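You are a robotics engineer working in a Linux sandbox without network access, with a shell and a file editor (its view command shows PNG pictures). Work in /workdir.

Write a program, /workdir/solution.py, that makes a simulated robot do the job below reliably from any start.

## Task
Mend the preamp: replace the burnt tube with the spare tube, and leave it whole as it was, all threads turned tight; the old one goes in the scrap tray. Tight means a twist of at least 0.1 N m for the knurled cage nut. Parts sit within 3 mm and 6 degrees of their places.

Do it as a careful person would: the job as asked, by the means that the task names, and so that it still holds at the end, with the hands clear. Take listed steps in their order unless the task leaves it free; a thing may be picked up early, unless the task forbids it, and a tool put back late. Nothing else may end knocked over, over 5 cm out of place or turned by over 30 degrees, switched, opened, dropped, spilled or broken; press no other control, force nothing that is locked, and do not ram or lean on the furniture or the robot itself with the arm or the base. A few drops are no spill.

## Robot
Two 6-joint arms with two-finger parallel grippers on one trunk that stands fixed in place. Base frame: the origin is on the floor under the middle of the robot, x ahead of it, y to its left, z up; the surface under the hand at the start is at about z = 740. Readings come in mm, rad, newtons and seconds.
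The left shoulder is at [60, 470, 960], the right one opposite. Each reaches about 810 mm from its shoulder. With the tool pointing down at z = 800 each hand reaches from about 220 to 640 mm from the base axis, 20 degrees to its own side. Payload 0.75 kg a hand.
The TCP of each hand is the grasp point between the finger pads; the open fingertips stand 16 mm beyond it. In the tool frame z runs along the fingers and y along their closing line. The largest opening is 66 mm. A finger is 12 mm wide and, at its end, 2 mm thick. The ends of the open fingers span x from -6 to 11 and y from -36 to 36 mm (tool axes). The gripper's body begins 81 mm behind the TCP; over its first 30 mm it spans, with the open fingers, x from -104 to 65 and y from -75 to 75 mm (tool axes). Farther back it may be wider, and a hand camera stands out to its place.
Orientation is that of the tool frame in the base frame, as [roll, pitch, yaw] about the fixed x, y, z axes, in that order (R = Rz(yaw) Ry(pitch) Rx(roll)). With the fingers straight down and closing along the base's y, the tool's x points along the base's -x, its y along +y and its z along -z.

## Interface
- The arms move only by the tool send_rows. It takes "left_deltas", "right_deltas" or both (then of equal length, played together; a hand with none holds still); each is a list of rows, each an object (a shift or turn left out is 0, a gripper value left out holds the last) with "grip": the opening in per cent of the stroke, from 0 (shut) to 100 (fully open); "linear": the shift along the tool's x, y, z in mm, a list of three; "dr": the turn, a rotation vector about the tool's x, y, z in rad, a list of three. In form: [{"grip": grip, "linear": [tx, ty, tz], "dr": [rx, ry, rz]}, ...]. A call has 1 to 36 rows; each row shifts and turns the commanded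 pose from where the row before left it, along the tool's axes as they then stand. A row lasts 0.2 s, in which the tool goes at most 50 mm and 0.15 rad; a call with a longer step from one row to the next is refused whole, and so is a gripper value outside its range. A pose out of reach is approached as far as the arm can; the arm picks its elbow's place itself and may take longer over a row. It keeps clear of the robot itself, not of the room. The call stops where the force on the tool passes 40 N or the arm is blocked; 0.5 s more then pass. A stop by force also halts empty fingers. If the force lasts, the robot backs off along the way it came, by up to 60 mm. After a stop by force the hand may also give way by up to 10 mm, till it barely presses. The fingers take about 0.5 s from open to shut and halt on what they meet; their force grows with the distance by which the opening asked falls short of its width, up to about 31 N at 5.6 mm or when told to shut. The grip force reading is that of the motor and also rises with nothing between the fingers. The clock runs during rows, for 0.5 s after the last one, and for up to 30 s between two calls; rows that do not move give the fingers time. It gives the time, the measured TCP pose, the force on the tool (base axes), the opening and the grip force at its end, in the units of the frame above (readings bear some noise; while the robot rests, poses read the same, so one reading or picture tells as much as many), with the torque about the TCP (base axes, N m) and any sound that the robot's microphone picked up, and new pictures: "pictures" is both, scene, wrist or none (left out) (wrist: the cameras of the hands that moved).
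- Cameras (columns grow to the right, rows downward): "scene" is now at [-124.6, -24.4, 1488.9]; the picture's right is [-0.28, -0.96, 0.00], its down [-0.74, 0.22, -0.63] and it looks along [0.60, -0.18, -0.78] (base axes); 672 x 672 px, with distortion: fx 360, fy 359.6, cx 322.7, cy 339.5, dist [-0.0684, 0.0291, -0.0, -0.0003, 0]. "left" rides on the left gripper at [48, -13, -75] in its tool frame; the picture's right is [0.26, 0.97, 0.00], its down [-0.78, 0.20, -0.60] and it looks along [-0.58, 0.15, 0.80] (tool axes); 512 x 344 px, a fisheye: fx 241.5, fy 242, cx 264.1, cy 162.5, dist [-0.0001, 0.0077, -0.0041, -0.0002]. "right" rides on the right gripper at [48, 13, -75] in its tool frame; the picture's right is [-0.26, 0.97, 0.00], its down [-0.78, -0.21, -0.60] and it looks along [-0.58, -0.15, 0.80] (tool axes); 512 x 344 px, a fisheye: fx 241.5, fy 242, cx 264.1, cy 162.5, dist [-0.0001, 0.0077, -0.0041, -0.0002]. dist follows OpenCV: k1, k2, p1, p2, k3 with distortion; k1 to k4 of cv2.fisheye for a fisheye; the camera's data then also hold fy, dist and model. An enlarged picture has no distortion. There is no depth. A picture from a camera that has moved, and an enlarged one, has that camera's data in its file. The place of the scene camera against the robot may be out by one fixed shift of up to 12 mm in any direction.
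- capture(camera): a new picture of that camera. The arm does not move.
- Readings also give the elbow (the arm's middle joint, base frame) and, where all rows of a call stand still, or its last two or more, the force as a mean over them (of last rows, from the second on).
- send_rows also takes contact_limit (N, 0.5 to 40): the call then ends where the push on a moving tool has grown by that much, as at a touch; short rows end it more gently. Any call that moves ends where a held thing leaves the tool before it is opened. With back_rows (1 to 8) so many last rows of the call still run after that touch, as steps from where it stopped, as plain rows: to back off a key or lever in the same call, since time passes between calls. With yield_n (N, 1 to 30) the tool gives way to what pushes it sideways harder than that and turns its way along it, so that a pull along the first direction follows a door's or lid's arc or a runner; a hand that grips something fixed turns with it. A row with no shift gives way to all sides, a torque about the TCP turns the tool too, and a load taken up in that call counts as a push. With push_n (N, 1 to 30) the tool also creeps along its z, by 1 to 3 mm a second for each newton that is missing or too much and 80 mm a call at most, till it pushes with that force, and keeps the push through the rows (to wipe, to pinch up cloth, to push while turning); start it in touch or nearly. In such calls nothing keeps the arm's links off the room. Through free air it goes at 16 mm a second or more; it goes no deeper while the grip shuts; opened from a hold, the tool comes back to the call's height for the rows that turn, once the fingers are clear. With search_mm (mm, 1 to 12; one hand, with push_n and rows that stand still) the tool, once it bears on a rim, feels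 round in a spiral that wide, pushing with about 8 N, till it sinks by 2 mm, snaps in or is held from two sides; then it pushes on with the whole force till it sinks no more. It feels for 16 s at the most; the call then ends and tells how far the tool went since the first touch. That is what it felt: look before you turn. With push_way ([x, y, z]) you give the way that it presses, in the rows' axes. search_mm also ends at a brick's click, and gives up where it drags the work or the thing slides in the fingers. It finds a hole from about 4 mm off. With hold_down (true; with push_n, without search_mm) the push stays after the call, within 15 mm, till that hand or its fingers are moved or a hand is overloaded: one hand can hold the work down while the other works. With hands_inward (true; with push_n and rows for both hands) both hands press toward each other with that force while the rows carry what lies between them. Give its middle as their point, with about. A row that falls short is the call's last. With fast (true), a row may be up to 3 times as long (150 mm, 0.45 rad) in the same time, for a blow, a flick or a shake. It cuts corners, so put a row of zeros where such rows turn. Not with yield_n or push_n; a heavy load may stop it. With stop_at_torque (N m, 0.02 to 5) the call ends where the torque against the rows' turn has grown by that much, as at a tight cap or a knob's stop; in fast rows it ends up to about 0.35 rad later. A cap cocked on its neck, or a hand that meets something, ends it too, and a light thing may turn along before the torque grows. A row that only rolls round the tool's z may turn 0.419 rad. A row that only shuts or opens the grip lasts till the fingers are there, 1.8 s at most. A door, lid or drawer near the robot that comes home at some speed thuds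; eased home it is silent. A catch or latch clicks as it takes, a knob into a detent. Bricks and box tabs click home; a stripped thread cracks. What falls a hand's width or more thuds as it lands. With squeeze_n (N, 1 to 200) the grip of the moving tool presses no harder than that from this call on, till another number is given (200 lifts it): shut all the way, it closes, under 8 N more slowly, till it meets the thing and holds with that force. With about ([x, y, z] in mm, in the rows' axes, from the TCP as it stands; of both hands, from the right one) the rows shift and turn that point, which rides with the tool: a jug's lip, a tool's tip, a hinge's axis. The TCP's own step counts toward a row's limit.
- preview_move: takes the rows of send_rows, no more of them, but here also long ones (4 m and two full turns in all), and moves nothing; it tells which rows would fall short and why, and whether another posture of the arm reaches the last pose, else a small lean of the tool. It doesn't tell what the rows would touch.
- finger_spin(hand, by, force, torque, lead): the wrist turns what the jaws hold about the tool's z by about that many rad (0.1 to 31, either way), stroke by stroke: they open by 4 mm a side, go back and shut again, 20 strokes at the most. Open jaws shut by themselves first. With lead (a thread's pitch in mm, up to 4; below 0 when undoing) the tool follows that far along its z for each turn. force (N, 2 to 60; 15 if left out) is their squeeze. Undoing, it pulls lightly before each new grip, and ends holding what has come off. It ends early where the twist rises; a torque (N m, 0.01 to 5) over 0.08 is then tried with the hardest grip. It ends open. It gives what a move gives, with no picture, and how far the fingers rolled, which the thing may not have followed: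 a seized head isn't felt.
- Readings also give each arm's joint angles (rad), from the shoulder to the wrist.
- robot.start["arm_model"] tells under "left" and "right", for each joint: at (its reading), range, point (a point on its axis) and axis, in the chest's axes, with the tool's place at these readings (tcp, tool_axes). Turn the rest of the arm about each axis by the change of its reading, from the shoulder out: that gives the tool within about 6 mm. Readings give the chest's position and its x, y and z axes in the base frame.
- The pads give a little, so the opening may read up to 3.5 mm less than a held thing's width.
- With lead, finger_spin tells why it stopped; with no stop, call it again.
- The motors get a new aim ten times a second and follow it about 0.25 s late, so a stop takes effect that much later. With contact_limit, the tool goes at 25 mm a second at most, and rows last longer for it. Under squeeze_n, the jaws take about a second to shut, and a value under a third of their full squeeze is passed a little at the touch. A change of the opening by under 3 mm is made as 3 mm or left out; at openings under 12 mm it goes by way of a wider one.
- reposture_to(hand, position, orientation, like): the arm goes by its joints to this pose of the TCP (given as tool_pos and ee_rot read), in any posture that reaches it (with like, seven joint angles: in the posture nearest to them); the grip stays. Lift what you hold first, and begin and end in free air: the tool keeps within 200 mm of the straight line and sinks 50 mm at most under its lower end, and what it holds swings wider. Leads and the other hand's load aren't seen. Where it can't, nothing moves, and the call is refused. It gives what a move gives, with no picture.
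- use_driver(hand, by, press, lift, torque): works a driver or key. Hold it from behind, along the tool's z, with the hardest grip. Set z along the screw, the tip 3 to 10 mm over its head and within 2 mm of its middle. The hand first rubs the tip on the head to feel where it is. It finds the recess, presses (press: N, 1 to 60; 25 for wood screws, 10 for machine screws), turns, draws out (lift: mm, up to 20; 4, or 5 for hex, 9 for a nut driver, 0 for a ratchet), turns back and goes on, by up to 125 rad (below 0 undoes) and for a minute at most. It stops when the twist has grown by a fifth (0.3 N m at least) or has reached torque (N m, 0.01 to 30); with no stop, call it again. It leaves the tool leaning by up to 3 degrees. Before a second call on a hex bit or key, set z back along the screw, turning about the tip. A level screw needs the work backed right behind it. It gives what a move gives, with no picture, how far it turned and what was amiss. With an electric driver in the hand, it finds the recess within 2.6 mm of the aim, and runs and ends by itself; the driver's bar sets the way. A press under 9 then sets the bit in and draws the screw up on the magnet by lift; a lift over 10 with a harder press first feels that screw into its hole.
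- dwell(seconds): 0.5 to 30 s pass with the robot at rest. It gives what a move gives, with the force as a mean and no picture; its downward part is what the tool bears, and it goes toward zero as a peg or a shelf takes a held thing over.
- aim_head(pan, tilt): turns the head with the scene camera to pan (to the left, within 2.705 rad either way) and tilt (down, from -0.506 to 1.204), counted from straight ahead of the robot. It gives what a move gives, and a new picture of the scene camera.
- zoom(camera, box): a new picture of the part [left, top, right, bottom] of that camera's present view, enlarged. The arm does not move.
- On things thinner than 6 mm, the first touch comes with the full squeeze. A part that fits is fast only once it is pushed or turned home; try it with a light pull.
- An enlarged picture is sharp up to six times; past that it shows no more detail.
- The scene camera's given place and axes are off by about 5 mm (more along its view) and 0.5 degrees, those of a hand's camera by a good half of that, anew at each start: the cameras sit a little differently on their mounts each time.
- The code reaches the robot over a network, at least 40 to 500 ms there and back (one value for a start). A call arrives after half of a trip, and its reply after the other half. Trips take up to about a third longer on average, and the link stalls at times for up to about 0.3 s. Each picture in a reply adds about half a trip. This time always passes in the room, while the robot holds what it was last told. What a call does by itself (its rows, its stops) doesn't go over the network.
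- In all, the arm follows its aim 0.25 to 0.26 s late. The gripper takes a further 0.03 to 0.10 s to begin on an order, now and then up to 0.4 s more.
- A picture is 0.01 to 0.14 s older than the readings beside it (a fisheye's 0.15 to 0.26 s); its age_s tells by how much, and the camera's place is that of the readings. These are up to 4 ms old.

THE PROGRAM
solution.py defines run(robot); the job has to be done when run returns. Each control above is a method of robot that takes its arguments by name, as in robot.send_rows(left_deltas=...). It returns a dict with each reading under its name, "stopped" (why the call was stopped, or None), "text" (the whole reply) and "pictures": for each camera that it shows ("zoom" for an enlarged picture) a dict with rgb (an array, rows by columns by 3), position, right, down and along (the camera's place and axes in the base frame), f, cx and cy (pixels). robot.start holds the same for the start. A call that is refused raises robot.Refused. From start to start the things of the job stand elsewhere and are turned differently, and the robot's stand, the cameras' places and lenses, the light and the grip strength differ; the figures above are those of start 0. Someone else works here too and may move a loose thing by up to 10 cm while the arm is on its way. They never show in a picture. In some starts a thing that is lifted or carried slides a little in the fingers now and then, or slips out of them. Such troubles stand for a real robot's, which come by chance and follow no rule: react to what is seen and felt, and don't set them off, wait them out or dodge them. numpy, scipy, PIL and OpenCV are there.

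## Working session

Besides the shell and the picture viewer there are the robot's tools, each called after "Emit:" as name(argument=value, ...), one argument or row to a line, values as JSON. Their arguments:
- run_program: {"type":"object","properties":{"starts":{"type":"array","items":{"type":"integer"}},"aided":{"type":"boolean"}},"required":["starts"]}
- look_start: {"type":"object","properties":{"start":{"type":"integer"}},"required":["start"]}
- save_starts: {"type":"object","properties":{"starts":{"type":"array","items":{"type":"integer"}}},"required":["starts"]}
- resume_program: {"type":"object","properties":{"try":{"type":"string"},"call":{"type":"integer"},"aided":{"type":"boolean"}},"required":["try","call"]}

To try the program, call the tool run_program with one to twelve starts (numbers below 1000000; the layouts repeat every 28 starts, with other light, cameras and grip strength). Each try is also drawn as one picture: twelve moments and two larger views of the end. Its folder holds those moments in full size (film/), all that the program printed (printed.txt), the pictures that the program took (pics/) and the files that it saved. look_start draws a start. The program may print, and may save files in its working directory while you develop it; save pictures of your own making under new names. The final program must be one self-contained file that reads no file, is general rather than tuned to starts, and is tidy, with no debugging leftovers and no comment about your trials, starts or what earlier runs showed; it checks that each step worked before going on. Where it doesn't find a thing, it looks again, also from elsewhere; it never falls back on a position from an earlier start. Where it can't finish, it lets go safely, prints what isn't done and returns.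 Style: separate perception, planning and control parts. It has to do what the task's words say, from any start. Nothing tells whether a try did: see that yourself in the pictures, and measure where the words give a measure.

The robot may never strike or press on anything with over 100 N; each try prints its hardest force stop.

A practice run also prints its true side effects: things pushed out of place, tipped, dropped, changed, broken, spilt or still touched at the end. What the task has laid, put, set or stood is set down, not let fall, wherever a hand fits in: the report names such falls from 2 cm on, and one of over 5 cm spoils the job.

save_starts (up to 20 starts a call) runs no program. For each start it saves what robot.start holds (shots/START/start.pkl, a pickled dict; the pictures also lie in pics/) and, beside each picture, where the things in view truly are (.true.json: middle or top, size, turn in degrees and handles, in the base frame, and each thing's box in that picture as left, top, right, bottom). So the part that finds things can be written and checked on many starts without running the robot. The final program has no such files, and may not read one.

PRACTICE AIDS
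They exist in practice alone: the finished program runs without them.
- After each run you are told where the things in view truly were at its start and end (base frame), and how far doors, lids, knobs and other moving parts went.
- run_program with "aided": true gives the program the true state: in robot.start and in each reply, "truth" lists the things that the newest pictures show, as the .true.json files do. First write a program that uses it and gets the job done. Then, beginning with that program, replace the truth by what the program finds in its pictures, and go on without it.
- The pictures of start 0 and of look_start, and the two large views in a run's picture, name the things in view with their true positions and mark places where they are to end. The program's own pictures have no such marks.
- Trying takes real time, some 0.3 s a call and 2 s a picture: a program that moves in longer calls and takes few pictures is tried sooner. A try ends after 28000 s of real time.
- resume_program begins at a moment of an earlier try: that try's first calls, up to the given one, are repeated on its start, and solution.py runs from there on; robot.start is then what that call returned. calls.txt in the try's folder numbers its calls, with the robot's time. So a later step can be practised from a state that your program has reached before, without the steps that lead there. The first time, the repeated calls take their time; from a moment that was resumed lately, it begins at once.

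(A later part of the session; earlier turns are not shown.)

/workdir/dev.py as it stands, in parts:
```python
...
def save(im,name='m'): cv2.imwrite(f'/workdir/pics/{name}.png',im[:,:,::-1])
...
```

Emit:
run_program(
  starts=[308,309,310,311,312,313,314,315,316,317,318,319],
)

```text
start 308: the program ran to its end; ended at 1437 s after 783 calls; force stops 0; side effects: none; picture: runs/054_start308/film.png
truly, at the start (base frame, mm): clamp bar middle [357.0, -40.0, 868.0], turned -90.0 degrees; tube cage middle [357.0, -40.0, 841.0], turned -90.0 degrees; left tube middle [357.0, 7.0, 830.0], turned -90.0 degrees; spare tube middle [206.0, 57.0, 754.0], turned 8.0 degrees; right tube middle [357.0, -87.0, 830.0], turned -90.0 degrees; knurled cage nut middle [357.0, 48.0, 881.0], turned -90.0 degrees; knurled cage nut middle [357.0, -128.0, 881.0], turned -90.0 degrees; burnt tube middle [357.0, -40.0, 830.0], turned -90.0 degrees; scrap tray top [463.0, -255.0, 744.0], turned -96.0 degrees; tube preamp middle [395.0, -40.0, 811.0], turned -90.0 degrees; tube stand middle [429.0, 227.0, 749.0], turned -117.0 degrees; scrap tray middle [463.0, -255.0, 753.0], turned -96.0 degrees
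truly, at the end (base frame, mm): clamp bar middle [356.0, -39.0, 868.0], turned -91.0 degrees; tube cage middle [356.0, -40.0, 841.0], turned -90.0 degrees; left tube middle [356.0, 7.0, 830.0], turned -90.0 degrees; spare tube middle [356.0, -40.0, 830.0], turned -178.0 degrees; right tube middle [356.0, -87.0, 830.0], turned -90.0 degrees; knurled cage nut middle [357.0, 48.0, 881.0], turned -20.0 degrees; knurled cage nut middle [356.0, -128.0, 881.0], turned 120.0 degrees; burnt tube middle [467.0, -249.0, 758.0], turned -8.0 degrees; scrap tray top [463.0, -255.0, 744.0], turned -96.0 degrees; purple t-shirt middle [392.0, 634.0, 766.0], its own corners (two of the hem, then the upper outer ends) [[410.0, 626.0, 741.0], [376.0, 685.0, 741.0], [354.0, 721.0, 745.0], [458.0, 561.0, 741.0]], the middle of its top edge [392.0, 749.0, 741.0], 24% lying open
Setback while trying to fit the spare tube: the fingers do not get round the spare tube.
Setback while trying to fit the spare tube: the preamp is not where it was.
Setback while trying to fit the spare tube: the preamp is not where it was.
Setback while trying to fit the spare tube: the preamp is not where it was.
Setback while trying to fit the spare tube: the preamp is not where it was.
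Setback while trying to fit the spare tube: the preamp is not where it was.
Setback while trying to fit the spare tube: the preamp is not where it was.
Setback while trying to fit the spare tube: the preamp is not where it was.
The preamp is mended.

start 309: the program ran to its end; ended at 1181 s after 784 calls; force stops 0; side effects: none; picture: runs/054_start309/film.png
truly, at the start (base frame, mm): clamp bar middle [407.0, 60.0, 868.0], turned -90.0 degrees; tube cage middle [407.0, 60.0, 841.0], turned -90.0 degrees; left tube middle [407.0, 107.0, 830.0], turned -90.0 degrees; spare tube middle [347.0, 368.0, 754.0], turned -138.0 degrees; right tube middle [407.0, 13.0, 830.0], turned -90.0 degrees; knurled cage nut middle [407.0, 148.0, 881.0], turned -90.0 degrees; knurled cage nut middle [407.0, -28.0, 881.0], turned -90.0 degrees; burnt tube middle [407.0, 60.0, 830.0], turned -90.0 degrees; scrap tray top [455.0, -173.0, 744.0], turned -77.0 degrees; tube preamp middle [445.0, 60.0, 811.0], turned -90.0 degrees; scrap tray middle [455.0, -173.0, 753.0], turned -77.0 degrees; tube stand middle [418.0, 239.0, 749.0], turned -53.0 degrees
truly, at the end (base frame, mm): clamp bar middle [407.0, 59.0, 868.0], turned -90.0 degrees; tube cage middle [406.0, 60.0, 841.0], turned -90.0 degrees; left tube middle [407.0, 107.0, 830.0], turned -90.0 degrees; spare tube middle [407.0, 60.0, 830.0], turned 156.0 degrees; right tube middle [407.0, 13.0, 830.0], turned -90.0 degrees; knurled cage nut middle [407.0, 148.0, 881.0], turned -44.0 degrees; knurled cage nut middle [407.0, -28.0, 881.0], turned -109.0 degrees; burnt tube middle [449.0, -167.0, 758.0], turned -163.0 degrees; scrap tray top [455.0, -173.0, 744.0], turned -77.0 degrees;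 purple t-shirt middle [442.0, 734.0, 766.0], its own corners (two of the hem, then the upper outer ends) [[460.0, 726.0, 741.0], [425.0, 785.0, 741.0], [404.0, 821.0, 745.0], [508.0, 661.0, 741.0]], the middle of its top edge [441.0, 849.0, 741.0], 24% lying open
Setback while trying to screw the right nut tight: the thread of the right nut does not take.
The preamp is mended.

start 310: the program ran to its end; ended at 1056 s after 709 calls; force stops 0; side effects: none; picture: runs/054_start310/film.png
truly, at the start (base frame, mm): clamp bar middle [457.0, 60.0, 868.0], turned -90.0 degrees; tube cage middle [457.0, 60.0, 841.0], turned -90.0 degrees; left tube middle [457.0, 107.0, 830.0], turned -90.0 degrees; spare tube middle [441.0, 367.0, 754.0], turned 161.0 degrees; right tube middle [457.0, 13.0, 830.0], turned -90.0 degrees; knurled cage nut middle [457.0, 148.0, 881.0], turned -90.0 degrees; knurled cage nut middle [457.0, -28.0, 881.0], turned -90.0 degrees; burnt tube middle [457.0, 60.0, 830.0], turned -90.0 degrees; scrap tray top [490.0, -153.0, 744.0], turned -123.0 degrees; tube preamp middle [495.0, 60.0, 811.0], turned -90.0 degrees; tube stand middle [424.0, 235.0, 749.0], turned -60.0 degrees; scrap tray middle [490.0, -153.0, 753.0], turned -123.0 degrees
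truly, at the end (base frame, mm): clamp bar middle [456.0, 60.0, 868.0], turned -90.0 degrees; tube cage middle [456.0, 62.0, 841.0], turned -91.0 degrees; left tube middle [456.0, 108.0, 830.0], turned -90.0 degrees; spare tube middle [456.0, 61.0, 830.0], turned 153.0 degrees; right tube middle [456.0, 14.0, 830.0], turned -90.0 degrees; knurled cage nut middle [457.0, 149.0, 881.0], turned -22.0 degrees; knurled cage nut middle [456.0, -27.0, 881.0], turned 2.0 degrees; burnt tube middle [492.0, -142.0, 758.0], turned 146.0 degrees; scrap tray top [490.0, -152.0, 744.0], turned -123.0 degrees; purple t-shirt middle [492.0, 734.0, 766.0], its own corners (two of the hem, then the upper outer ends) [[510.0, 726.0, 741.0], [476.0, 785.0, 741.0], [454.0, 821.0, 745.0], [558.0, 661.0, 741.0]], the middle of its top edge [492.0, 849.0, 741.0], 24% lying open
The preamp is mended.

start 311: the program ran to its end; ended at 1243 s after 851 calls; force stops 0; side effects: none; picture: runs/054_start311/film.png
truly, at the start (base frame, mm): clamp bar middle [457.0, 60.0, 868.0], turned -90.0 degrees; tube cage middle [457.0, 60.0, 841.0], turned -90.0 degrees; left tube middle [457.0, 107.0, 830.0], turned -90.0 degrees; spare tube middle [347.0, 63.0, 754.0], turned -9.0 degrees; right tube middle [457.0, 13.0, 830.0], turned -90.0 degrees; knurled cage nut middle [457.0, 148.0, 881.0], turned -90.0 degrees; knurled cage nut middle [457.0, -28.0, 881.0], turned -90.0 degrees; burnt tube middle [457.0, 60.0, 830.0], turned -90.0 degrees; scrap tray top [424.0, -205.0, 744.0], turned -52.0 degrees; tube stand middle [298.0, 246.0, 749.0], turned -87.0 degrees; scrap tray middle [424.0, -205.0, 753.0], turned -52.0 degrees; tube preamp middle [495.0, 60.0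, 811.0], turned -90.0 degrees
truly, at the end (base frame, mm): clamp bar middle [456.0, 60.0, 868.0], turned -90.0 degrees; tube cage middle [457.0, 59.0, 841.0], turned -90.0 degrees; left tube middle [457.0, 106.0, 830.0], turned -90.0 degrees; spare tube middle [456.0, 59.0, 830.0], turned 153.0 degrees; right tube middle [456.0, 12.0, 830.0], turned -90.0 degrees; knurled cage nut middle [457.0, 147.0, 881.0], turned -16.0 degrees; knurled cage nut middle [455.0, -29.0, 881.0], turned 0.0 degrees; burnt tube middle [425.0, -204.0, 758.0], turned 41.0 degrees; scrap tray top [424.0, -205.0, 744.0], turned -52.0 degrees; purple t-shirt middle [492.0, 734.0, 766.0], its own corners (two of the hem, then the upper outer ends) [[510.0, 726.0, 741.0], [476.0, 785.0, 741.0], [454.0, 821.0, 745.0], [558.0, 661.0, 741.0]], the middle of its top edge [492.0, 849.0, 741.0], 24% lying open
Setback while trying to screw the left nut tight: the thread of the left nut does not take.
Setback while trying to screw the left nut tight: the left nut is not where it was.
The preamp is mended.

start 312: the program ran to its end; ended at 1226 s after 725 calls; force stops 0; side effects: none; picture: runs/054_start312/film.png
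truly, at the start (base frame, mm): clamp bar middle [407.0, 60.0, 868.0], turned -90.0 degrees; tube cage middle [407.0, 60.0, 841.0], turned -90.0 degrees; left tube middle [407.0, 107.0, 830.0], turned -90.0 degrees; spare tube middle [543.0, 279.0, 754.0], turned 82.0 degrees; right tube middle [407.0, 13.0, 830.0], turned -90.0 degrees; knurled cage nut middle [407.0, 148.0, 881.0], turned -90.0 degrees; knurled cage nut middle [407.0, -28.0, 881.0], turned -90.0 degrees; burnt tube middle [407.0, 60.0, 830.0], turned -90.0 degrees; scrap tray top [383.0, -178.0, 744.0], turned -68.0 degrees; scrap tray middle [383.0, -178.0, 753.0], turned -68.0 degrees; tube stand middle [308.0, 214.0, 749.0], turned -88.0 degrees; tube preamp middle [445.0, 60.0, 811.0], turned -90.0 degrees
truly, at the end (base frame, mm): clamp bar middle [406.0, 60.0, 868.0], turned -91.0 degrees; tube cage middle [406.0, 60.0, 841.0], turned -90.0 degrees; left tube middle [407.0, 107.0, 830.0], turned -90.0 degrees; spare tube middle [406.0, 60.0, 830.0], turned -64.0 degrees; right tube middle [406.0, 13.0, 830.0], turned -90.0 degrees; knurled cage nut middle [407.0, 148.0, 881.0], turned -31.0 degrees; knurled cage nut middle [406.0, -28.0, 881.0], turned -42.0 degrees; burnt tube middle [383.0, -173.0, 758.0], turned -151.0 degrees; scrap tray top [383.0, -178.0, 744.0], turned -68.0 degrees; purple t-shirt middle [442.0, 734.0, 766.0], its own corners (two of the hem, then the upper outer ends) [[460.0, 726.0, 741.0], [425.0, 785.0, 741.0], [404.0, 821.0, 745.0], [508.0, 661.0, 741.0]], the middle of its top edge [441.0, 849.0, 741.0], 24% lying open
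Setback while trying to fit the spare tube: the spare tube has slipped out of the fingers.
Setback while trying to fit the cage: the cage has slipped out of the fingers.
The preamp is mended.

start 313: the program ran to its end; ended at 1286 s after 783 calls; force stops 0; side effects: none; picture: runs/054_start313/film.png
truly, at the start (base frame, mm): clamp bar middle [407.0, 60.0, 868.0], turned -90.0 degrees; tube cage middle [407.0, 60.0, 841.0], turned -90.0 degrees; left tube middle [407.0, 107.0, 830.0], turned -90.0 degrees; spare tube middle [298.0, 188.0, 754.0], turned -137.0 degrees; right tube middle [407.0, 13.0, 830.0], turned -90.0 degrees; knurled cage nut middle [407.0, 148.0, 881.0], turned -90.0 degrees; knurled cage nut middle [407.0, -28.0, 881.0], turned -90.0 degrees; burnt tube middle [407.0, 60.0, 830.0], turned -90.0 degrees; scrap tray top [410.0, -167.0, 744.0], turned -86.0 degrees; scrap tray middle [410.0, -167.0, 753.0], turned -86.0 degrees; tube preamp middle [445.0, 60.0, 811.0], turned -90.0 degrees; tube stand middle [421.0, 244.0, 749.0], turned -77.0 degrees; preamp leaflet middle [678.0, 165.0, 873.0], turned -91.0 degrees
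truly, at the end (base frame, mm): clamp bar middle [407.0, 58.0, 868.0], turned -90.0 degrees; tube cage middle [407.0, 58.0, 841.0], turned -90.0 degrees; left tube middle [406.0, 106.0, 830.0], turned -90.0 degrees; spare tube middle [406.0, 59.0, 830.0], turned 173.0 degrees; right tube middle [406.0, 12.0, 830.0], turned -90.0 degrees; knurled cage nut middle [406.0, 147.0, 881.0], turned -19.0 degrees; knurled cage nut middle [406.0, -29.0, 881.0], turned 130.0 degrees; burnt tube middle [411.0, -167.0, 758.0], turned -169.0 degrees; scrap tray top [410.0, -167.0, 744.0], turned -86.0 degrees; purple t-shirt middle [442.0, 734.0, 766.0], its own corners (two of the hem, then the upper outer ends) [[460.0, 726.0, 741.0], [426.0, 785.0, 741.0], [404.0, 821.0, 745.0], [508.0, 661.0, 741.0]], the middle of its top edge [442.0, 849.0, 741.0], 24% lying open
The preamp is mended.

start 314: the program ran to its end; ended at 1064 s after 705 calls; force stops 0; side effects: none; picture: runs/054_start314/film.png
truly, at the start (base frame, mm): clamp bar middle [457.0, -40.0, 868.0], turned -90.0 degrees; tube cage middle [457.0, -40.0, 841.0], turned -90.0 degrees; left tube middle [457.0, 7.0, 830.0], turned -90.0 degrees; spare tube middle [301.0, -60.0, 754.0], turned -73.0 degrees; right tube middle [457.0, -87.0, 830.0], turned -90.0 degrees; knurled cage nut middle [457.0, 48.0, 881.0], turned -90.0 degrees; knurled cage nut middle [457.0, -128.0, 881.0], turned -90.0 degrees; burnt tube middle [457.0, -40.0, 830.0], turned -90.0 degrees; scrap tray top [430.0, -237.0, 744.0], turned -85.0 degrees; tube stand middle [430.0, 232.0, 749.0], turned -105.0 degrees; tube preamp middle [495.0, -40.0, 811.0], turned -90.0 degrees; scrap tray middle [430.0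, -237.0, 753.0], turned -85.0 degrees
truly, at the end (base frame, mm): clamp bar middle [457.0, -40.0, 868.0], turned -90.0 degrees; tube cage middle [456.0, -39.0, 841.0], turned -90.0 degrees; left tube middle [457.0, 7.0, 830.0], turned -90.0 degrees; spare tube middle [457.0, -40.0, 830.0], turned 159.0 degrees; right tube middle [457.0, -87.0, 830.0], turned -90.0 degrees; knurled cage nut middle [457.0, 48.0, 881.0], turned -23.0 degrees; knurled cage nut middle [457.0, -128.0, 881.0], turned -9.0 degrees; burnt tube middle [436.0, -231.0, 758.0], turned -5.0 degrees; scrap tray top [430.0, -237.0, 744.0], turned -85.0 degrees; purple t-shirt middle [492.0, 634.0, 766.0], its own corners (two of the hem, then the upper outer ends) [[510.0, 627.0, 741.0], [476.0, 685.0, 741.0], [454.0, 721.0, 745.0], [558.0, 561.0, 741.0]], the middle of its top edge [491.0, 749.0, 741.0], 24% lying open
The preamp is mended.

start 315: the program ran to its end; ended at 1265 s after 802 calls; force stops 0; side effects: none; picture: runs/054_start315/film.png
truly, at the start (base frame, mm): clamp bar middle [407.0, 10.0, 868.0], turned -90.0 degrees; tube cage middle [407.0, 10.0, 841.0], turned -90.0 degrees; left tube middle [407.0, 57.0, 830.0], turned -90.0 degrees; spare tube middle [325.0, 94.0, 754.0], turned 169.0 degrees; right tube middle [407.0, -37.0, 830.0], turned -90.0 degrees; knurled cage nut middle [407.0, 98.0, 881.0], turned -90.0 degrees; knurled cage nut middle [407.0, -78.0, 881.0], turned -90.0 degrees; burnt tube middle [407.0, 10.0, 830.0], turned -90.0 degrees; scrap tray top [412.0, -220.0, 744.0], turned -93.0 degrees; scrap tray middle [412.0, -220.0, 753.0], turned -93.0 degrees; tube preamp middle [445.0, 10.0, 811.0], turned -90.0 degrees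; tube stand middle [348.0, 245.0, 749.0], turned -67.0 degrees
truly, at the end (base frame, mm): clamp bar middle [407.0, 10.0, 868.0], turned -90.0 degrees; tube cage middle [407.0, 10.0, 841.0], turned -90.0 degrees; left tube middle [407.0, 57.0, 830.0], turned -90.0 degrees; spare tube middle [407.0, 10.0, 830.0], turned 156.0 degrees; right tube middle [407.0, -37.0, 830.0], turned -90.0 degrees; knurled cage nut middle [407.0, 98.0, 881.0], turned 113.0 degrees; knurled cage nut middle [407.0, -78.0, 881.0], turned -39.0 degrees; burnt tube middle [419.0, -208.0, 758.0], turned 6.0 degrees; scrap tray top [412.0, -220.0, 744.0], turned -93.0 degrees; purple t-shirt middle [442.0, 684.0, 766.0], its own corners (two of the hem, then the upper outer ends) [[460.0, 676.0, 741.0], [426.0, 735.0, 741.0], [404.0, 771.0, 745.0], [508.0, 611.0, 741.0]], the middle of its top edge [442.0, 799.0, 741.0], 24% lying open
Setback while trying to fit the spare tube: the spare tube does not go home.
Setback while trying to fit the cage: the cage has slipped out of the fingers.
The preamp is mended.

start 316: the program ran to its end; ended at 1259 s after 800 calls; force stops 2, the hardest at 40 N; side effects: none; picture: runs/054_start316/film.png
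truly, at the start (base frame, mm): clamp bar middle [457.0, 110.0, 868.0], turned -90.0 degrees; tube cage middle [457.0, 110.0, 841.0], turned -90.0 degrees; left tube middle [457.0, 157.0, 830.0], turned -90.0 degrees; spare tube middle [368.0, 334.0, 754.0], turned 16.0 degrees; right tube middle [457.0, 63.0, 830.0], turned -90.0 degrees; knurled cage nut middle [457.0, 198.0, 881.0], turned -90.0 degrees; knurled cage nut middle [457.0, 22.0, 881.0], turned -90.0 degrees; burnt tube middle [457.0, 110.0, 830.0], turned -90.0 degrees; scrap tray top [588.0, -146.0, 744.0], turned -74.0 degrees; tube preamp middle [495.0, 110.0, 811.0], turned -90.0 degrees; tube stand middle [488.0, 320.0, 749.0], turned -52.0 degrees; scrap tray middle [588.0, -146.0, 753.0], turned -74.0 degrees
truly, at the end (base frame, mm): clamp bar middle [456.0, 110.0, 868.0], turned -90.0 degrees; tube cage middle [456.0, 110.0, 841.0], turned -90.0 degrees; left tube middle [457.0, 157.0, 830.0], turned -90.0 degrees; spare tube middle [457.0, 110.0, 830.0], turned 156.0 degrees; right tube middle [457.0, 63.0, 830.0], turned -90.0 degrees; knurled cage nut middle [457.0, 198.0, 881.0], turned -12.0 degrees; knurled cage nut middle [457.0, 22.0, 881.0], turned -22.0 degrees; burnt tube middle [586.0, -143.0, 758.0], turned 164.0 degrees; scrap tray top [588.0, -146.0, 744.0], turned -74.0 degrees
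Setback while trying to screw the right nut tight: the fingers do not get round the right nut.
The preamp is mended.

start 317: the program ran to its end; ended at 1077 s after 761 calls; force stops 0; side effects: none; picture: runs/054_start317/film.png
truly, at the start (base frame, mm): clamp bar middle [457.0, 110.0, 868.0], turned -90.0 degrees; tube cage middle [457.0, 110.0, 841.0], turned -90.0 degrees; left tube middle [457.0, 157.0, 830.0], turned -90.0 degrees; spare tube middle [351.0, 93.0, 754.0], turned -54.0 degrees; right tube middle [457.0, 63.0, 830.0], turned -90.0 degrees; knurled cage nut middle [457.0, 198.0, 881.0], turned -90.0 degrees; knurled cage nut middle [457.0, 22.0, 881.0], turned -90.0 degrees; burnt tube middle [457.0, 110.0, 830.0], turned -90.0 degrees; scrap tray top [401.0, -108.0, 744.0], turned -129.0 degrees; scrap tray middle [401.0, -108.0, 753.0], turned -129.0 degrees; tube preamp middle [495.0, 110.0, 811.0], turned -90.0 degrees; tube stand middle [330.0, 312.0, 749.0], turned -103.0 degrees
truly, at the end (base frame, mm): clamp bar middle [455.0, 112.0, 868.0], turned -91.0 degrees; tube cage middle [455.0, 111.0, 841.0], turned -91.0 degrees; left tube middle [456.0, 158.0, 830.0], turned -91.0 degrees; spare tube middle [455.0, 111.0, 830.0], turned 153.0 degrees; right tube middle [455.0, 64.0, 830.0], turned -91.0 degrees; knurled cage nut middle [456.0, 199.0, 881.0], turned -20.0 degrees; knurled cage nut middle [454.0, 23.0, 881.0], turned -28.0 degrees; burnt tube middle [401.0, -115.0, 758.0], turned -174.0 degrees; scrap tray top [401.0, -108.0, 744.0], turned -129.0 degrees; tube stand middle [330.0, 312.0, 749.0], turned -103.0 degrees
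Setback while trying to fit the clamp bar: the clamp bar is not where it was.
The preamp is mended.

start 318: the program ran to its end; ended at 1151 s after 683 calls; force stops 0; side effects: none; picture: runs/054_start318/film.png
truly, at the start (base frame, mm): clamp bar middle [407.0, 60.0, 868.0], turned -90.0 degrees; tube cage middle [407.0, 60.0, 841.0], turned -90.0 degrees; left tube middle [407.0, 107.0, 830.0], turned -90.0 degrees; spare tube middle [414.0, 244.0, 754.0], turned 113.0 degrees; right tube middle [407.0, 13.0, 830.0], turned -90.0 degrees; knurled cage nut middle [407.0, 148.0, 881.0], turned -90.0 degrees; knurled cage nut middle [407.0, -28.0, 881.0], turned -90.0 degrees; burnt tube middle [407.0, 60.0, 830.0], turned -90.0 degrees; scrap tray top [363.0, -147.0, 744.0], turned -179.0 degrees; tube stand middle [418.0, 342.0, 749.0], turned -71.0 degrees; tube preamp middle [445.0, 60.0, 811.0], turned -90.0 degrees; scrap tray middle [363.0, -147.0, 753.0], turned -179.0 degrees
truly, at the end (base frame, mm): clamp bar middle [406.0, 60.0, 868.0], turned -90.0 degrees; tube cage middle [407.0, 59.0, 841.0], turned -90.0 degrees; left tube middle [407.0, 106.0, 830.0], turned -90.0 degrees; spare tube middle [406.0, 59.0, 830.0], turned 157.0 degrees; right tube middle [406.0, 12.0, 830.0], turned -90.0 degrees; knurled cage nut middle [407.0, 147.0, 881.0], turned -15.0 degrees; knurled cage nut middle [406.0, -29.0, 881.0], turned -32.0 degrees; burnt tube middle [380.0, -145.0, 758.0], turned 80.0 degrees; scrap tray top [363.0, -147.0, 744.0], turned -179.0 degrees; purple t-shirt middle [442.0, 734.0, 766.0], its own corners (two of the hem, then the upper outer ends) [[460.0, 726.0, 741.0], [426.0, 785.0, 741.0],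 [404.0, 821.0, 745.0], [508.0, 661.0, 741.0]], the middle of its top edge [442.0, 849.0, 741.0], 24% lying open; tube stand middle [418.0, 342.0, 749.0], turned -71.0 degrees
Setback while trying to take the cage off: the cage has slipped out of the fingers.
The preamp is mended.

start 319: the program ran to its end; ended at 1225 s after 700 calls; force stops 0; side effects: none; picture: runs/054_start319/film.png
truly, at the start (base frame, mm): clamp bar middle [357.0, 10.0, 868.0], turned -90.0 degrees; tube cage middle [357.0, 10.0, 841.0], turned -90.0 degrees; left tube middle [357.0, 57.0, 830.0], turned -90.0 degrees; spare tube middle [252.0, 81.0, 754.0], turned 55.0 degrees; right tube middle [357.0, -37.0, 830.0], turned -90.0 degrees; knurled cage nut middle [357.0, 98.0, 881.0], turned -90.0 degrees; knurled cage nut middle [357.0, -78.0, 881.0], turned -90.0 degrees; burnt tube middle [357.0, 10.0, 830.0], turned -90.0 degrees; scrap tray top [432.0, -233.0, 744.0], turned -92.0 degrees; tube preamp middle [395.0, 10.0, 811.0], turned -90.0 degrees; tube stand middle [412.0, 209.0, 749.0], turned -89.0 degrees; scrap tray middle [432.0, -233.0, 753.0], turned -92.0 degrees; preamp leaflet middle [660.0, 22.0, 873.0], turned -105.0 degrees
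truly, at the end (base frame, mm): clamp bar middle [356.0, 10.0, 868.0], turned -90.0 degrees; tube cage middle [357.0, 9.0, 841.0], turned -90.0 degrees; left tube middle [357.0, 57.0, 830.0], turned -90.0 degrees; spare tube middle [357.0, 10.0, 830.0], turned 156.0 degrees; right tube middle [357.0, -37.0, 830.0], turned -90.0 degrees; knurled cage nut middle [357.0, 98.0, 881.0], turned -129.0 degrees; knurled cage nut middle [356.0, -78.0, 881.0], turned 70.0 degrees; burnt tube middle [437.0, -225.0, 758.0], turned 9.0 degrees; scrap tray top [433.0, -233.0, 744.0], turned -92.0 degrees; purple t-shirt middle [392.0, 684.0, 766.0], its own corners (two of the hem, then the upper outer ends) [[410.0, 676.0, 741.0], [376.0, 735.0, 741.0], [354.0, 771.0, 745.0], [458.0, 611.0, 741.0]], the middle of its top edge [392.0, 799.0, 741.0], 24% lying open
The preamp is mended.
```

View /workdir/runs/054_start308/film.png

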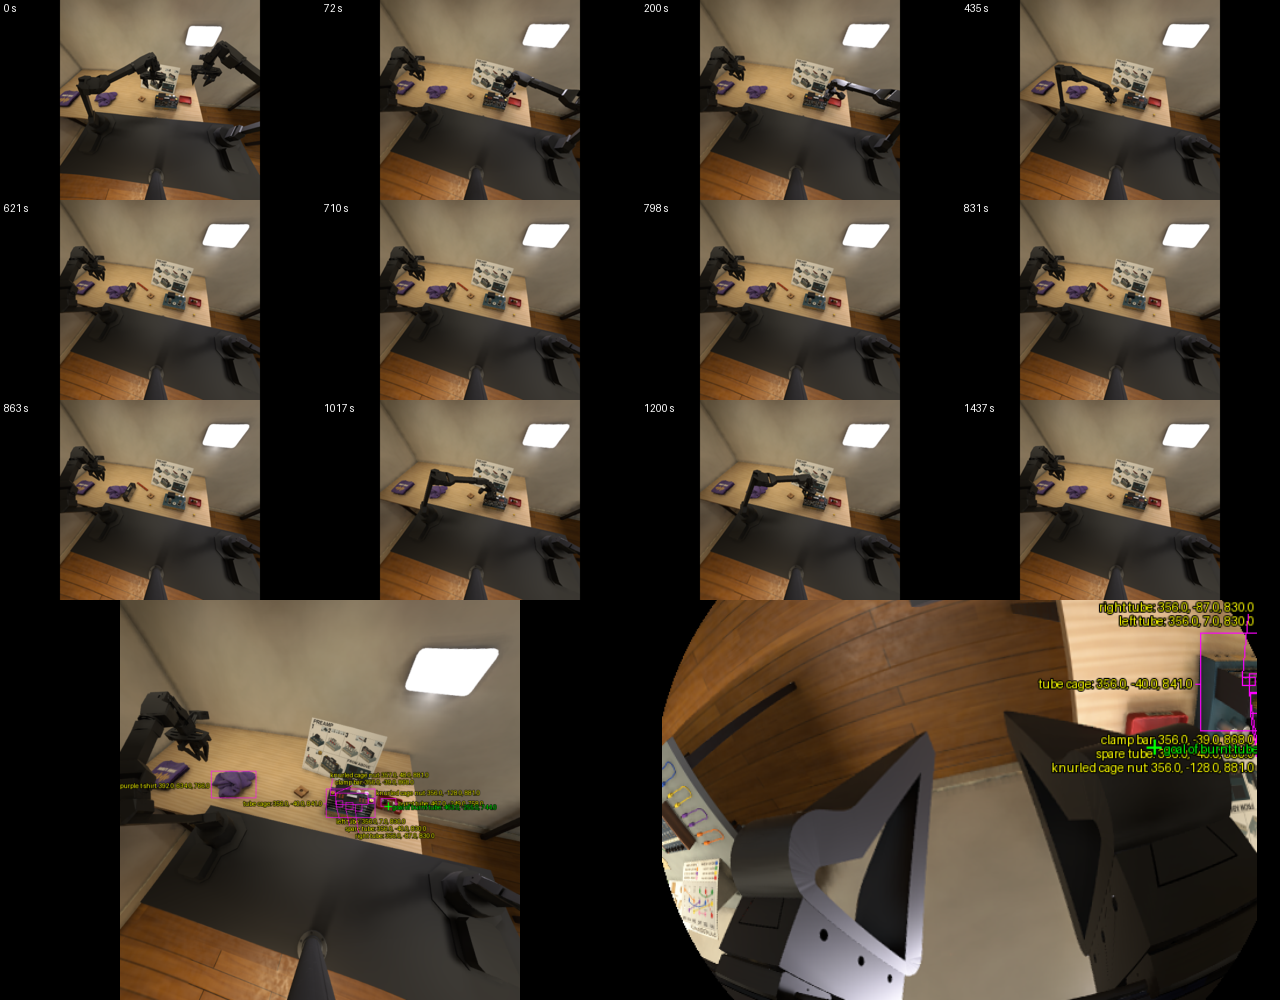

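```bash
cd /workdir && ls runs/054_start308 && ls runs/054_start308/pics | grep -v json | tr '\n' ' ' && grep -n "not where it was" -B12 -A6 src/*.py | head -150
```

```text
calls.txt
film
film.png
pics
printed.txt
solution.py
000_left.png 000_right.png 000_scene.png 001_left.png 002_right.png 006_scene.png 008_scene.png 009_zoom.png 010_scene.png 011_scene.png 012_zoom.png 013_zoom.png 014_zoom.png 015_zoom.png 016_zoom.png 017_zoom.png 019_zoom.png 020_zoom.png 025_zoom.png 029_zoom.png 033_left.png 037_left.png 044_zoom.png 047_zoom.png 051_right.png 055_right.png 056_scene.png 057_zoom.png 058_zoom.png 059_zoom.png 060_zoom.png 061_zoom.png 062_zoom.png 067_scene.png 068_zoom.png 069_zoom.png 070_zoom.png 071_zoom.png 072_zoom.png 073_zoom.png 079_right.png 080_zoom.png 085_right.png 088_right.png 100_right.png 111_right.png 123_right.png 134_right.png 146_right.png 159_right.png 175_zoom.png 176_scene.png 179_zoom.png 190_left.png 193_left.png 203_left.png 217_left.png 233_left.png 243_left.png 253_left.png 273_left.png 283_zoom.png 284_scene.png 287_zoom.png 293_scene.png 297_left.png 300_left.png 305_left.png 309_left.png 315_scene.png 319_left.png 322_left.png 330_left.png 335_left.png 342_zoom.png 343_scene.png 344_zoom.png 348_right.png 351_right.png 359_zoom.png 363_zoom.png 364_right.png 373_right.png 374_scene.png 375_zoom.png 376_zoom.png 381_zoom.png 384_zoom.png 389_zoom.png 392_scene.png 394_scene.png 395_zoom.png 396_scene.png 397_zoom.png 401_zoom.png 404_zoom.png 412_zoom.png 416_zoom.png 417_right.png 420_scene.png 422_scene.png 423_zoom.png 424_scene.png 425_zoom.png 429_zoom.png 430_right.png 433_scene.png 435_scene.png 436_zoom.png 437_scene.png 438_zoom.png 442_zoom.png 443_right.png 446_scene.png 448_scene.png 449_zoom.png 450_scene.png 451_zoom.png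 455_zoom.png 456_right.png 459_scene.png 461_scene.png 462_zoom.png 463_scene.png 464_zoom.png 465_zoom.png 469_zoom.png 470_right.png 473_scene.png 475_scene.png 476_zoom.png 477_scene.png 478_zoom.png 482_zoom.png 483_right.png 486_scene.png 488_scene.png 489_zoom.png 490_scene.png 491_zoom.png 495_zoom.png 496_right.png 499_scene.png 501_scene.png 502_zoom.png 503_scene.png 504_zoom.png 508_zoom.png 509_right.png 512_zoom.png 513_right.png 525_right.png 526_scene.png 531_left.png 534_left.png 539_left.png 543_left.png 544_left.png 547_left.png 548_left.png 557_left.png 558_left.png 562_left.png 563_scene.png 567_left.png 570_left.png 575_left.png 578_left.png 579_left.png 584_left.png 585_left.png 594_left.png 596_left.png 600_left.png 601_scene.png 602_zoom.png 606_zoom.png 609_zoom.png 616_zoom.png 619_zoom.png 620_left.png 623_zoom.png 624_left.png 639_left.png 649_left.png 658_left.png 671_left.png 683_left.png 693_left.png 714_left.png 721_left.png 722_scene.png 723_zoom.png 728_zoom.png 731_zoom.png 736_zoom.png 739_zoom.png 740_right.png 743_zoom.png 744_right.png 755_right.png 768_right.png 777_right.png 786_right.png 797_right.png 807_right.png 826_right.png 833_right.png src/f_job.py-137-            hand = None if thing.known else self.look_from_above(point)
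src/f_job.py-138-            if hand:
src/f_job.py-139-                bench.scan(hand, thing, point)
src/f_job.py-140-        if not thing.known:
src/f_job.py-141-            thing.fallen = thing.tumbled
src/f_job.py-142-            raise Setback(f"the {thing.name} was not found")
src/f_job.py-143-
src/f_job.py-144-    def sight(self, hand, thing):
src/f_job.py-145-        """Looks at a thing from where the hand is, before it comes nearer."""
src/f_job.py-146-        bench = self.bench
src/f_job.py-147-        if bench.preamp in (thing, thing.bearer) and not thing.askew:
src/f_job.py-148-            if not bench.bearings(hand):
src/f_job.py:149:                raise Setback("the preamp is not where it was")
src/f_job.py-150-        elif not (bench.locate_askew if thing.askew else bench.locate)(hand, thing):
src/f_job.py-151-            thing.lose(fallen=thing.askew)
src/f_job.py:152:            raise Setback(f"the {thing.name} is not where it was")
src/f_job.py-153-
src/f_job.py-154-    def look(self, hand):
src/f_job.py-155-        """Measures the held thing against the fingers and the hand against the preamp."""
src/f_job.py-156-        self.bench.measure_hold(hand)
src/f_job.py-157-        self.sight(hand, self.bench.preamp)
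src/f_job.py-158-
```

```bash
cd /workdir && python - <<'E'
from PIL import Image, ImageDraw
names=['412_zoom','416_zoom','417_right','429_zoom','430_right','443_right','496_right','508_zoom','509_right','512_zoom','513_right','525_right']
W,H=420,290
im=Image.new('RGB',(W*4,H*3))
for i,n in enumerate(names):
    p=Image.open(f'runs/054_start308/pics/{n}.png').convert('RGB'); p.thumbnail((W,H)); d=ImageDraw.Draw(p); d.text((3,3),n,fill=(255,255,0)); im.paste(p,((i%4)*W,(i//4)*H))
im.save('pics/m.png')
E
sed -n 395,530p runs/054_start308/calls.txt | cut -c1-110 | head -70
```

```text
395 720.5 s send_rows
396 722.8 s send_rows
397 724.1 s dwell
398 724.5 s zoom
399 725.0 s capture
400 734.0 s send_rows
401 736.3 s send_rows
402 737.6 s aim_head
403 739.2 s dwell
404 739.5 s capture
405 740.4 s zoom
406 741.0 s capture
407 741.9 s zoom
408 750.5 s send_rows
409 752.7 s send_rows
410 754.0 s dwell
411 754.4 s zoom
412 754.9 s capture
413 763.8 s send_rows
414 766.3 s send_rows
415 767.7 s aim_head
416 769.1 s dwell
417 769.5 s capture
418 770.2 s zoom
419 770.9 s capture
420 771.6 s zoom
421 772.6 s zoom
422 781.2 s send_rows
423 783.4 s send_rows
424 784.8 s dwell
425 785.2 s zoom
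426 785.7 s capture
427 794.7 s send_rows
428 797.0 s send_rows
429 798.3 s aim_head
430 799.8 s dwell
431 800.1 s capture
432 801.0 s zoom
433 801.6 s capture
434 802.5 s zoom
435 811.0 s send_rows
436 813.5 s send_rows
437 814.8 s dwell
438 815.1 s zoom
439 816.3 s capture
440 825.3 s send_rows
441 827.7 s send_rows
442 829.0 s aim_head
443 830.6 s dwell
444 830.9 s capture
445 831.7 s zoom
446 832.4 s capture
447 833.3 s zoom
448 842.1 s send_rows
449 844.5 s send_rows
450 845.8 s dwell
451 846.2 s zoom
452 846.7 s capture
453 855.6 s send_rows
454 858.1 s send_rows
455 859.4 s aim_head
456 860.9 s dwell
457 861.2 s capture
458 862.1 s zoom
459 862.7 s capture
460 863.7 s zoom
461 872.2 s send_rows
462 874.7 s send_rows
463 876.0 s dwell
464 876.4 s zoom
```

View /workdir/pics/m.png

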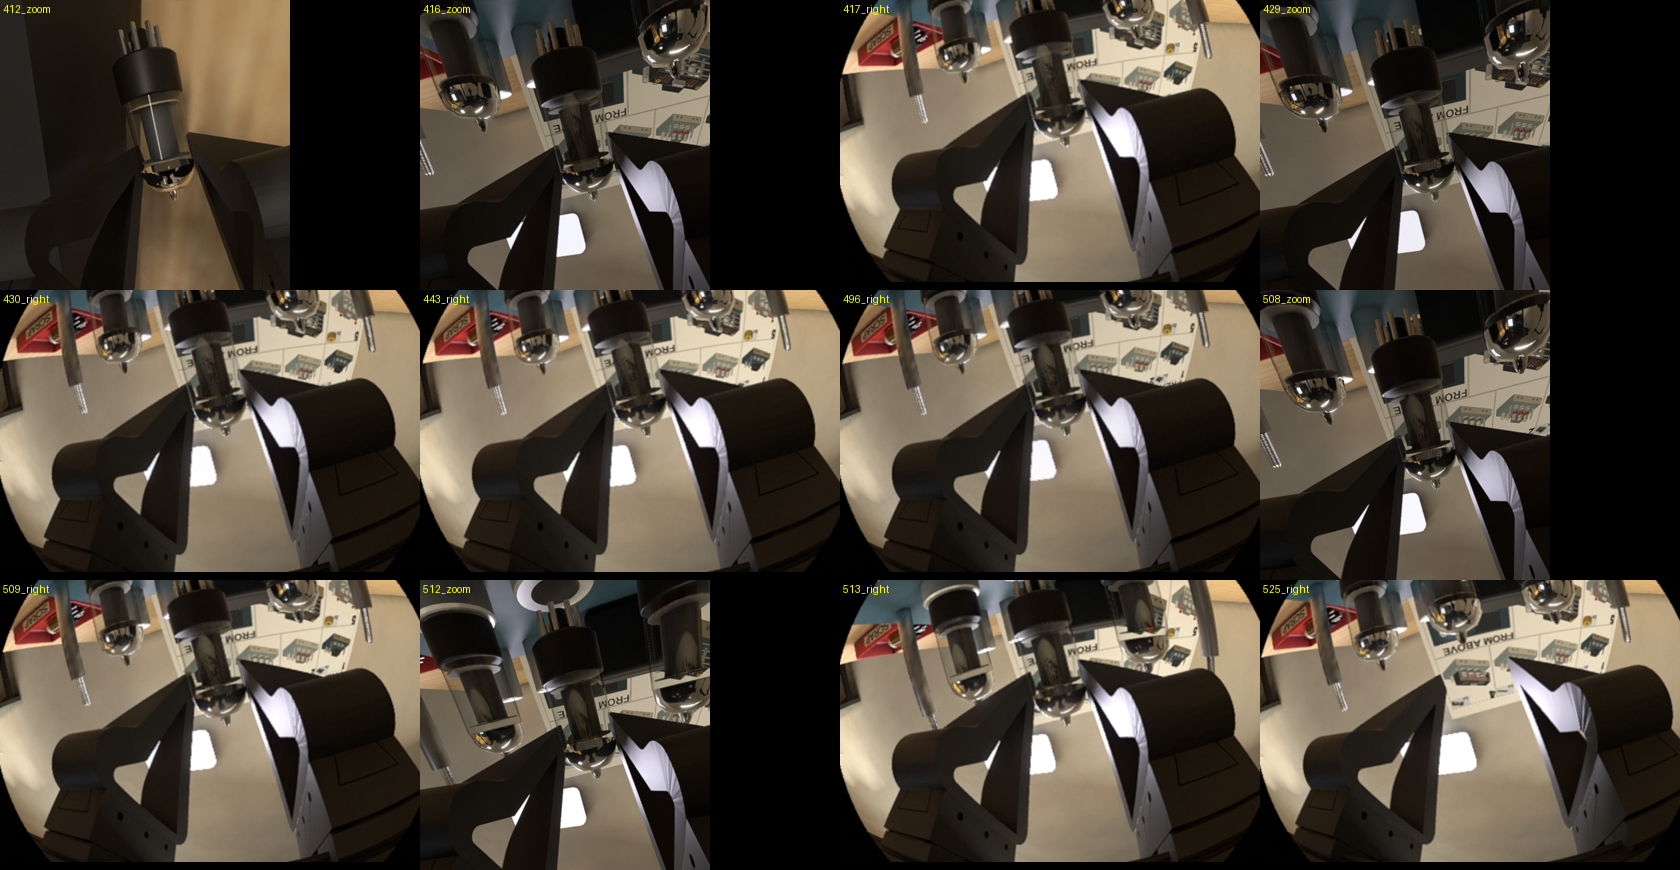

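```bash
cd /workdir && cat src/be_bench.py
```

```text
# ======================================================================
# Perception: what is known of the bench, and the looks that keep it true
# ======================================================================

LIKELY = 0.82


class Bench:
    def __init__(self, link, hands):
        self.link, self.hands = link, hands
        self.preamp = Preamp("preamp")
        self.tubes = [Tube("tube", pose((0, y, TUBE_FOOT)), self.preamp) for y in SOCKET_YS]
        self.bar = Bar("clamp bar", pose(Z * BAR_FOOT), self.preamp)
        self.cage = Cage("cage", pose(Z * CAGE_FOOT), self.preamp)
        self.nuts = [Nut(name, pose((0, y, NUT_FOOT)), self.preamp)
                     for name, y in (("right nut", -POST_Y), ("left nut", POST_Y))]
        self.spare, self.tray, self.stand = Tube("spare tube"), Tray("scrap tray"), Stand("tube stand")
        self.leaflet, self.trunk = Leaflet("leaflet"), Trunk("trunk", np.eye(4))
        self.movable = [self.tray, self.stand, self.cage, self.bar, *self.nuts, *self.tubes, self.spare]
        self.scene_fix, self.wide, self.free = np.eye(4), None, FreeTable()

    def things(self, *without):
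        """All things whose place is known."""
        return [thing for thing in (self.preamp, self.leaflet, self.trunk, *self.movable)
                if thing.known and thing not in without]

    def obstacles(self, *without):
        return [thing for thing in self.things(*without) if thing.bearer not in self.hands]

    def bodies(self, *without):
        return [thing.body for thing in self.things(*without)]

    def assembly(self):
        return [self.preamp, *(thing for thing in self.movable if thing.bearer is self.preamp and not thing.askew)]

    def arms(self):
        return [body for hand in self.hands for body in hand.outline()]

    def covers(self, *without):
        """What may hide a thing on the table from the scene camera."""
        tall = [thing for thing in self.things(*without) if thing.corners[:, 2].max() > TABLE + 45]
        return [(thing.bulk, thing.frame) for thing in tall] + self.arms()

    def scene_view(self, points=None):
        box = None if points is None else self.wide.box_round(points, 10, 112)
        if box is None:
            view = self.wide = View(self.link.call("capture", camera="scene")["pictures"]["scene"])
        else:
            view = View(self.link.call("zoom", camera="scene", box=box)["pictures"]["zoom"])
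        view.frame = self.scene_fix @ view.frame
        return view

    def find_preamp(self):
        """Finds the preamp with the scene camera; its known size also tells that camera's height and tilt."""
        preamp, before, closed = self.preamp, self.preamp.place, self.cage.bearer is self.preamp
        arms = self.arms()
        shades = Shades(self.scene_view(), arms)
        for score, spot in shades.matches(preamp.closed_marks if closed else preamp.marks, BENCH, angles(60), cell=4):
            if score < 0.7:
                break
            preamp.lay(spot)
            view, parts = self.scene_view(preamp.corners), self.assembly()
            bodies, others = [part.body for part in parts], arms + [part.body for part in self.movable if part.askew]
            start = search_picture(view, bodies, others, preamp.middle, 30, (-0.03, 0, 0.03), stride=3)
            fit = fit_edges(view, bodies, others, preamp.middle, (15, 15, 8, 0.009, 0.009, 0.06), (16, 10, 6, 4, 3),
                            start=start)
            if fit.holds(0.33, 100):
                seen = fit.motion @ preamp.frame
                preamp.lay(seen)
                self.scene_fix = preamp.frame @ inv(seen) @ self.scene_fix
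                return True
        preamp.place = before
        return False

    def find_leaflet(self):
        shades = Shades(self.scene_view(), self.covers(self.leaflet))
        behind = square(self.preamp.frame @ pose(X * 230), 170)
        yaws = yaw_of(self.preamp.frame) + np.arange(-36, 37, 4) * DEG
        self.leaflet.lay(shades.matches(self.leaflet.marks, behind, yaws, cell=4, count=1)[0][1])

    def survey(self):
        """Checks with the scene camera that what lies on the table is still there, and looks for what is not."""
        shades = Shades(self.scene_view(), self.covers())
        for thing in self.movable:
            if thing.bearer is not None or thing.fallen:
                continue
            shades.cover(self.covers(thing))
            if thing.place is not None:
                yaws = yaw_of(thing.spot) + np.array([-6, 0, 6]) * DEG
                if (shades.share_seen(thing.marks, thing.spot) < 0.85
                        or shades.matches(thing.marks, square(thing.spot, 9), yaws, count=1)[0][0] > LIKELY):
                    continue
            self.search(thing, shades, BENCH, self.scene_view)
        shades.cover(self.covers())
        self.free.update(shades, np.vstack([thing.corners for thing in self.obstacles(self.trunk, self.leaflet)]))

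    def over_seat(self, part):
        """Tells whether a lost part was last known over its seat."""
        return norm((part.last - self.preamp.frame @ part.seat)[:2, 3]) < 60

    def sighting(self, view, part, covers, slack=1.5):
        things = self.things(part)
        alike = [(other.bulk, other.frame) for other in things if part.topples and other.shade == part.shade]
        return Sighting(view, [*covers, *alike], [other.body for other in things], slack)

    def hints(self, part):
        """Points of the table where the scene camera shows something of a part's colour."""
        shades = Shades(self.scene_view(), [(other.bulk, other.frame) for other in self.things(part)] + self.arms())
        return [spot[:3, 3] for score, spot in shades.matches(part.marks, BENCH, yaws_of(part), count=2)
                if score > 0.72]

    def find_fallen(self, part, sightings, point, support=0.55):
        """Works out from several pictures how a fallen part lies round a point; tells whether they show it."""
        seat = self.preamp.frame @ part.seat
        guesses = colour_guesses(part, sightings, point) if part.topples else seat_guesses(part, seat)
        frame = pose_of_fallen(part, guesses, sightings, self.obstacles(part), support)
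        if frame is None:
            return False
        part.bearer, part.doubt = self.preamp, 3.0
        part.fallen = part.askew = part.on_edge = False
        part.put(right_way_up(part, frame))
        level = part.frame[2, 2] > np.cos(4 * DEG)
        if isinstance(part, Nut) and level and norm((part.place - part.seat)[:3, 3]) < 5:
            part.place = shifted(part.seat, Z * THREAD)
        elif level and part.frame[2, 3] < TABLE + 2:
            part.lay(part.frame)
        else:
            part.askew, part.on_edge = True, isinstance(part, Bar) and part.frame[2, 0] > 0.7
        return True

    def locate_askew(self, hand, part):
        """Measures with the hand's camera how a part lies askew; tells whether it may still be there."""
        self.bearings(hand)
        sighting = self.sighting(hand.close_view(part.corners, 2.5), part, [hand.fingers(2.5)])
        for spread in (1.5, 5):
            frame, (fit,) = fit_loose(part, part.frame, [sighting], np.r_[spread, spread, 1, np.full(3, part.play / 3)])
            if fit.holds(0.55, 16) or spread < 2 and fit.holds(0.35):
                part.put(at_rest(part, frame, self.obstacles(part), sighting.view.eye))
                return True
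        return fit.count < 16

    def find_in_tray(self, hand, tube):
        """Tells whether the hand's camera shows the burnt tube lying within the tray's walls."""
        shades, floor = Shades(hand.view(), [hand.fingers(3)]), TABLE + TRAY_FLOOR
        (score, spot), = shades.matches(tube.burnt_marks, square(self.tray.spot, 75), yaws_of(tube), floor, count=1)
        if score < 0.65 or (np.abs((inv(self.tray.frame) @ spot)[:2, 3]) > (56, 38)).any():
            return False
        tube.lay(spot, floor)
        tube.hand_to(self.tray)
        return True

    def scan(self, hand, thing, point):
        """Looks for a thing round a point of the table with a hand's camera."""
        covers = [(other.bulk, other.frame) for other in self.things(thing) if other.middle[2] > TABLE + 40]
        return self.search(thing, Shades(hand.view(), [*covers, hand.fingers(3)]), square(pose(point), 220),
                           hand.close_view)

    def search(self, thing, shades, area, close_view):
        """Lays the thing where the picture shows its marks and a close view best bears out its edges."""
        before, others = thing.place, self.things(thing)
        last, best = thing.last if before is None else before, (0.0, None)
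        tall = [(other.bulk, other.frame) for other in others if other.middle[2] > TABLE + 40]

        def taken(spot):
            return any(type(other) is type(thing) and norm(other.middle[:2] - spot[:2, 3]) < 18 for other in others)

        for score, spot in shades.matches(thing.marks, area, yaws_of(thing), count=6):
            if score < LIKELY - 0.1 or taken(spot) or best[0] > 0.45:
                continue
            thing.lay(spot)
            view = close_view(thing.corners)
            close = Shades(view, tall, shades.table)
            spot = close.matches(thing.marks, square(spot, 14), yaws_of(thing, 6 * DEG), cell=2, count=1)[0][1]
            spots = [spot, *(spot @ reversal for reversal in thing.reversals)]
            support, score = lay_by_picture(thing, spots, close, [other.body for other in others])
            borne_out = support > np.interp(score, (0.55, 0.62, 0.78), (1, 0.65, 0.4))
            if borne_out and support * score > best[0] and not taken(thing.spot):
                best = support * score, thing.spot
        if best[1] is None:
            thing.place = before
            return False
        reversed_ = thing.period == np.pi and last is not None and last[:3, 0] @ best[1][:3, 0] < 0
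        thing.lay(best[1] @ flat(0 * Z, np.pi * reversed_))
        thing.doubt = 5.0
        return True

    def bearings(self, hand, view=None):
        """Lets the hand find itself against the preamp; tells whether it did."""
        parts = self.assembly()
        pivot = carry(self.preamp.frame, Z * 90)
        others = self.bodies(*parts)
        motion = hand.register(view or hand.view(), [part.body for part in parts], others, pivot,
                               (self.preamp.doubt, 10))
        if motion is not None:
            self.preamp.lay(motion @ self.preamp.frame)
            self.preamp.doubt = 0.2
        return motion is not None

    def locate(self, hand, thing):
        """Measures with the hand's camera where a thing on the table lies; tells whether it is there.

        Less proof is asked of a thing that was denied here and has been found again since.
        """
        view, before, others = hand.close_view(thing.corners), thing.place, self.bodies(thing)
        shades = Shades(view, [hand.fingers(3)])
        if thing.doubt > 2:
            yaws = yaw_of(thing.spot) + (np.arange(-16, 17, 4) * DEG if thing.period else np.zeros(1))
            marked = ([] if thing is self.tray
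                      else shades.matches(thing.marks, square(thing.spot, 24), yaws, cell=2, count=1))
            lay_by_picture(thing, [thing.spot, *(spot for _, spot in marked)], shades, [*others, hand.fingers(2.5)])
            thing.doubt = 8.0
        support = np.interp(shades.score(thing.marks, thing.spot), (0.5, 0.75),
                            (0.6 if thing.doubt > 2 else 0.45, 0.25))
        motion = hand.register(view, [thing.body], others, thing.middle, [thing.doubt], 16, 0,
                               support - 0.12 * thing.denials)
        thing.denials = min(thing.denials + 1, 3) if motion is None else 0
        if motion is None:
            thing.place = before
            return False
        thing.lay(motion @ thing.spot)
        thing.doubt = 1.0
        return True

    def measure_hold(self, hand):
        """Measures how the held thing sits in the fingers, also after a long slide; tells whether that showed."""
        thing, axes = hand.held, np.kron(np.eye(2), hand.frame[:3, :3])
        view = hand.view() if isinstance(thing, (Bar, Cage)) else hand.close_view(thing.corners)
        others, pivot = [*self.bodies(thing), hand.fingers(1.5)], carry(hand.frame, PAD)

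        def fitted(slide, x=0.0, z=0.0, pitch=0.0):
            spread = np.array([slide, 0.4, slide, 0.02, 0.03 * slide, 0.015])
            start = twist_pose(axes @ (x, 0, z, 0, pitch, 0), pivot)
            return fit_edges(view, [thing.body], others, pivot, axes @ np.diag(spread ** 2) @ axes.T,
                             (14, 10, 6, 4, 3), start=start)

        fit = fitted(thing.doubt)
        if not fit.holds(0.62, 16):
            starts = itertools.product((-7, 0, 7), (0, 6), (-0.2, 0, 0.2))
            slid = max((fitted(7, *start) for start in starts), key=lambda fit: fit.merit)
            fit = slid if slid.merit > 1.25 * fit.merit and slid.holds(0.55, 16) else fit
        if fit.holds(0.45, 16):
            thing.put(fit.motion @ thing.frame)
            thing.doubt = 0.7
        return fit.holds(0.45, 16)

    def measure_seat(self, hand, part):
        """How far (mm, rad) a part that has been let go is from its seat; None where it does not show."""
        view, rest = hand.view(), [thing for thing in self.assembly() if thing is not part]
        others = [*self.bodies(*self.assembly()), hand.fingers(2.5)]
        pivot = carry(self.preamp.frame, Z * 90)
        motion = hand.register(view, [thing.body for thing in rest], [*others, (part.bulk, part.frame)], pivot,
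                               [self.preamp.doubt])
        if motion is not None:
            self.preamp.lay(motion @ self.preamp.frame)
        others += [thing.body for thing in rest]
        fit = fit_edges(view, [part.body], others, part.middle, (1.5, 1.5, 4, 0.03, 0.03, 0.02), (14, 10, 6, 4, 3))
        return fit.twist if fit.holds(0.45, 16) else None

    def burnt_tube(self):
        """The tube whose dome has gone milky, or None where the picture leaves a doubt."""
        view = self.scene_view(np.vstack([tube.corners for tube in self.tubes]))
        mottles = [mottle(view, tube) for tube in self.tubes]
        least, second = np.sort(mottles)[:2]
        return self.tubes[int(np.argmin(mottles))] if least < 0.6 * second else None
```

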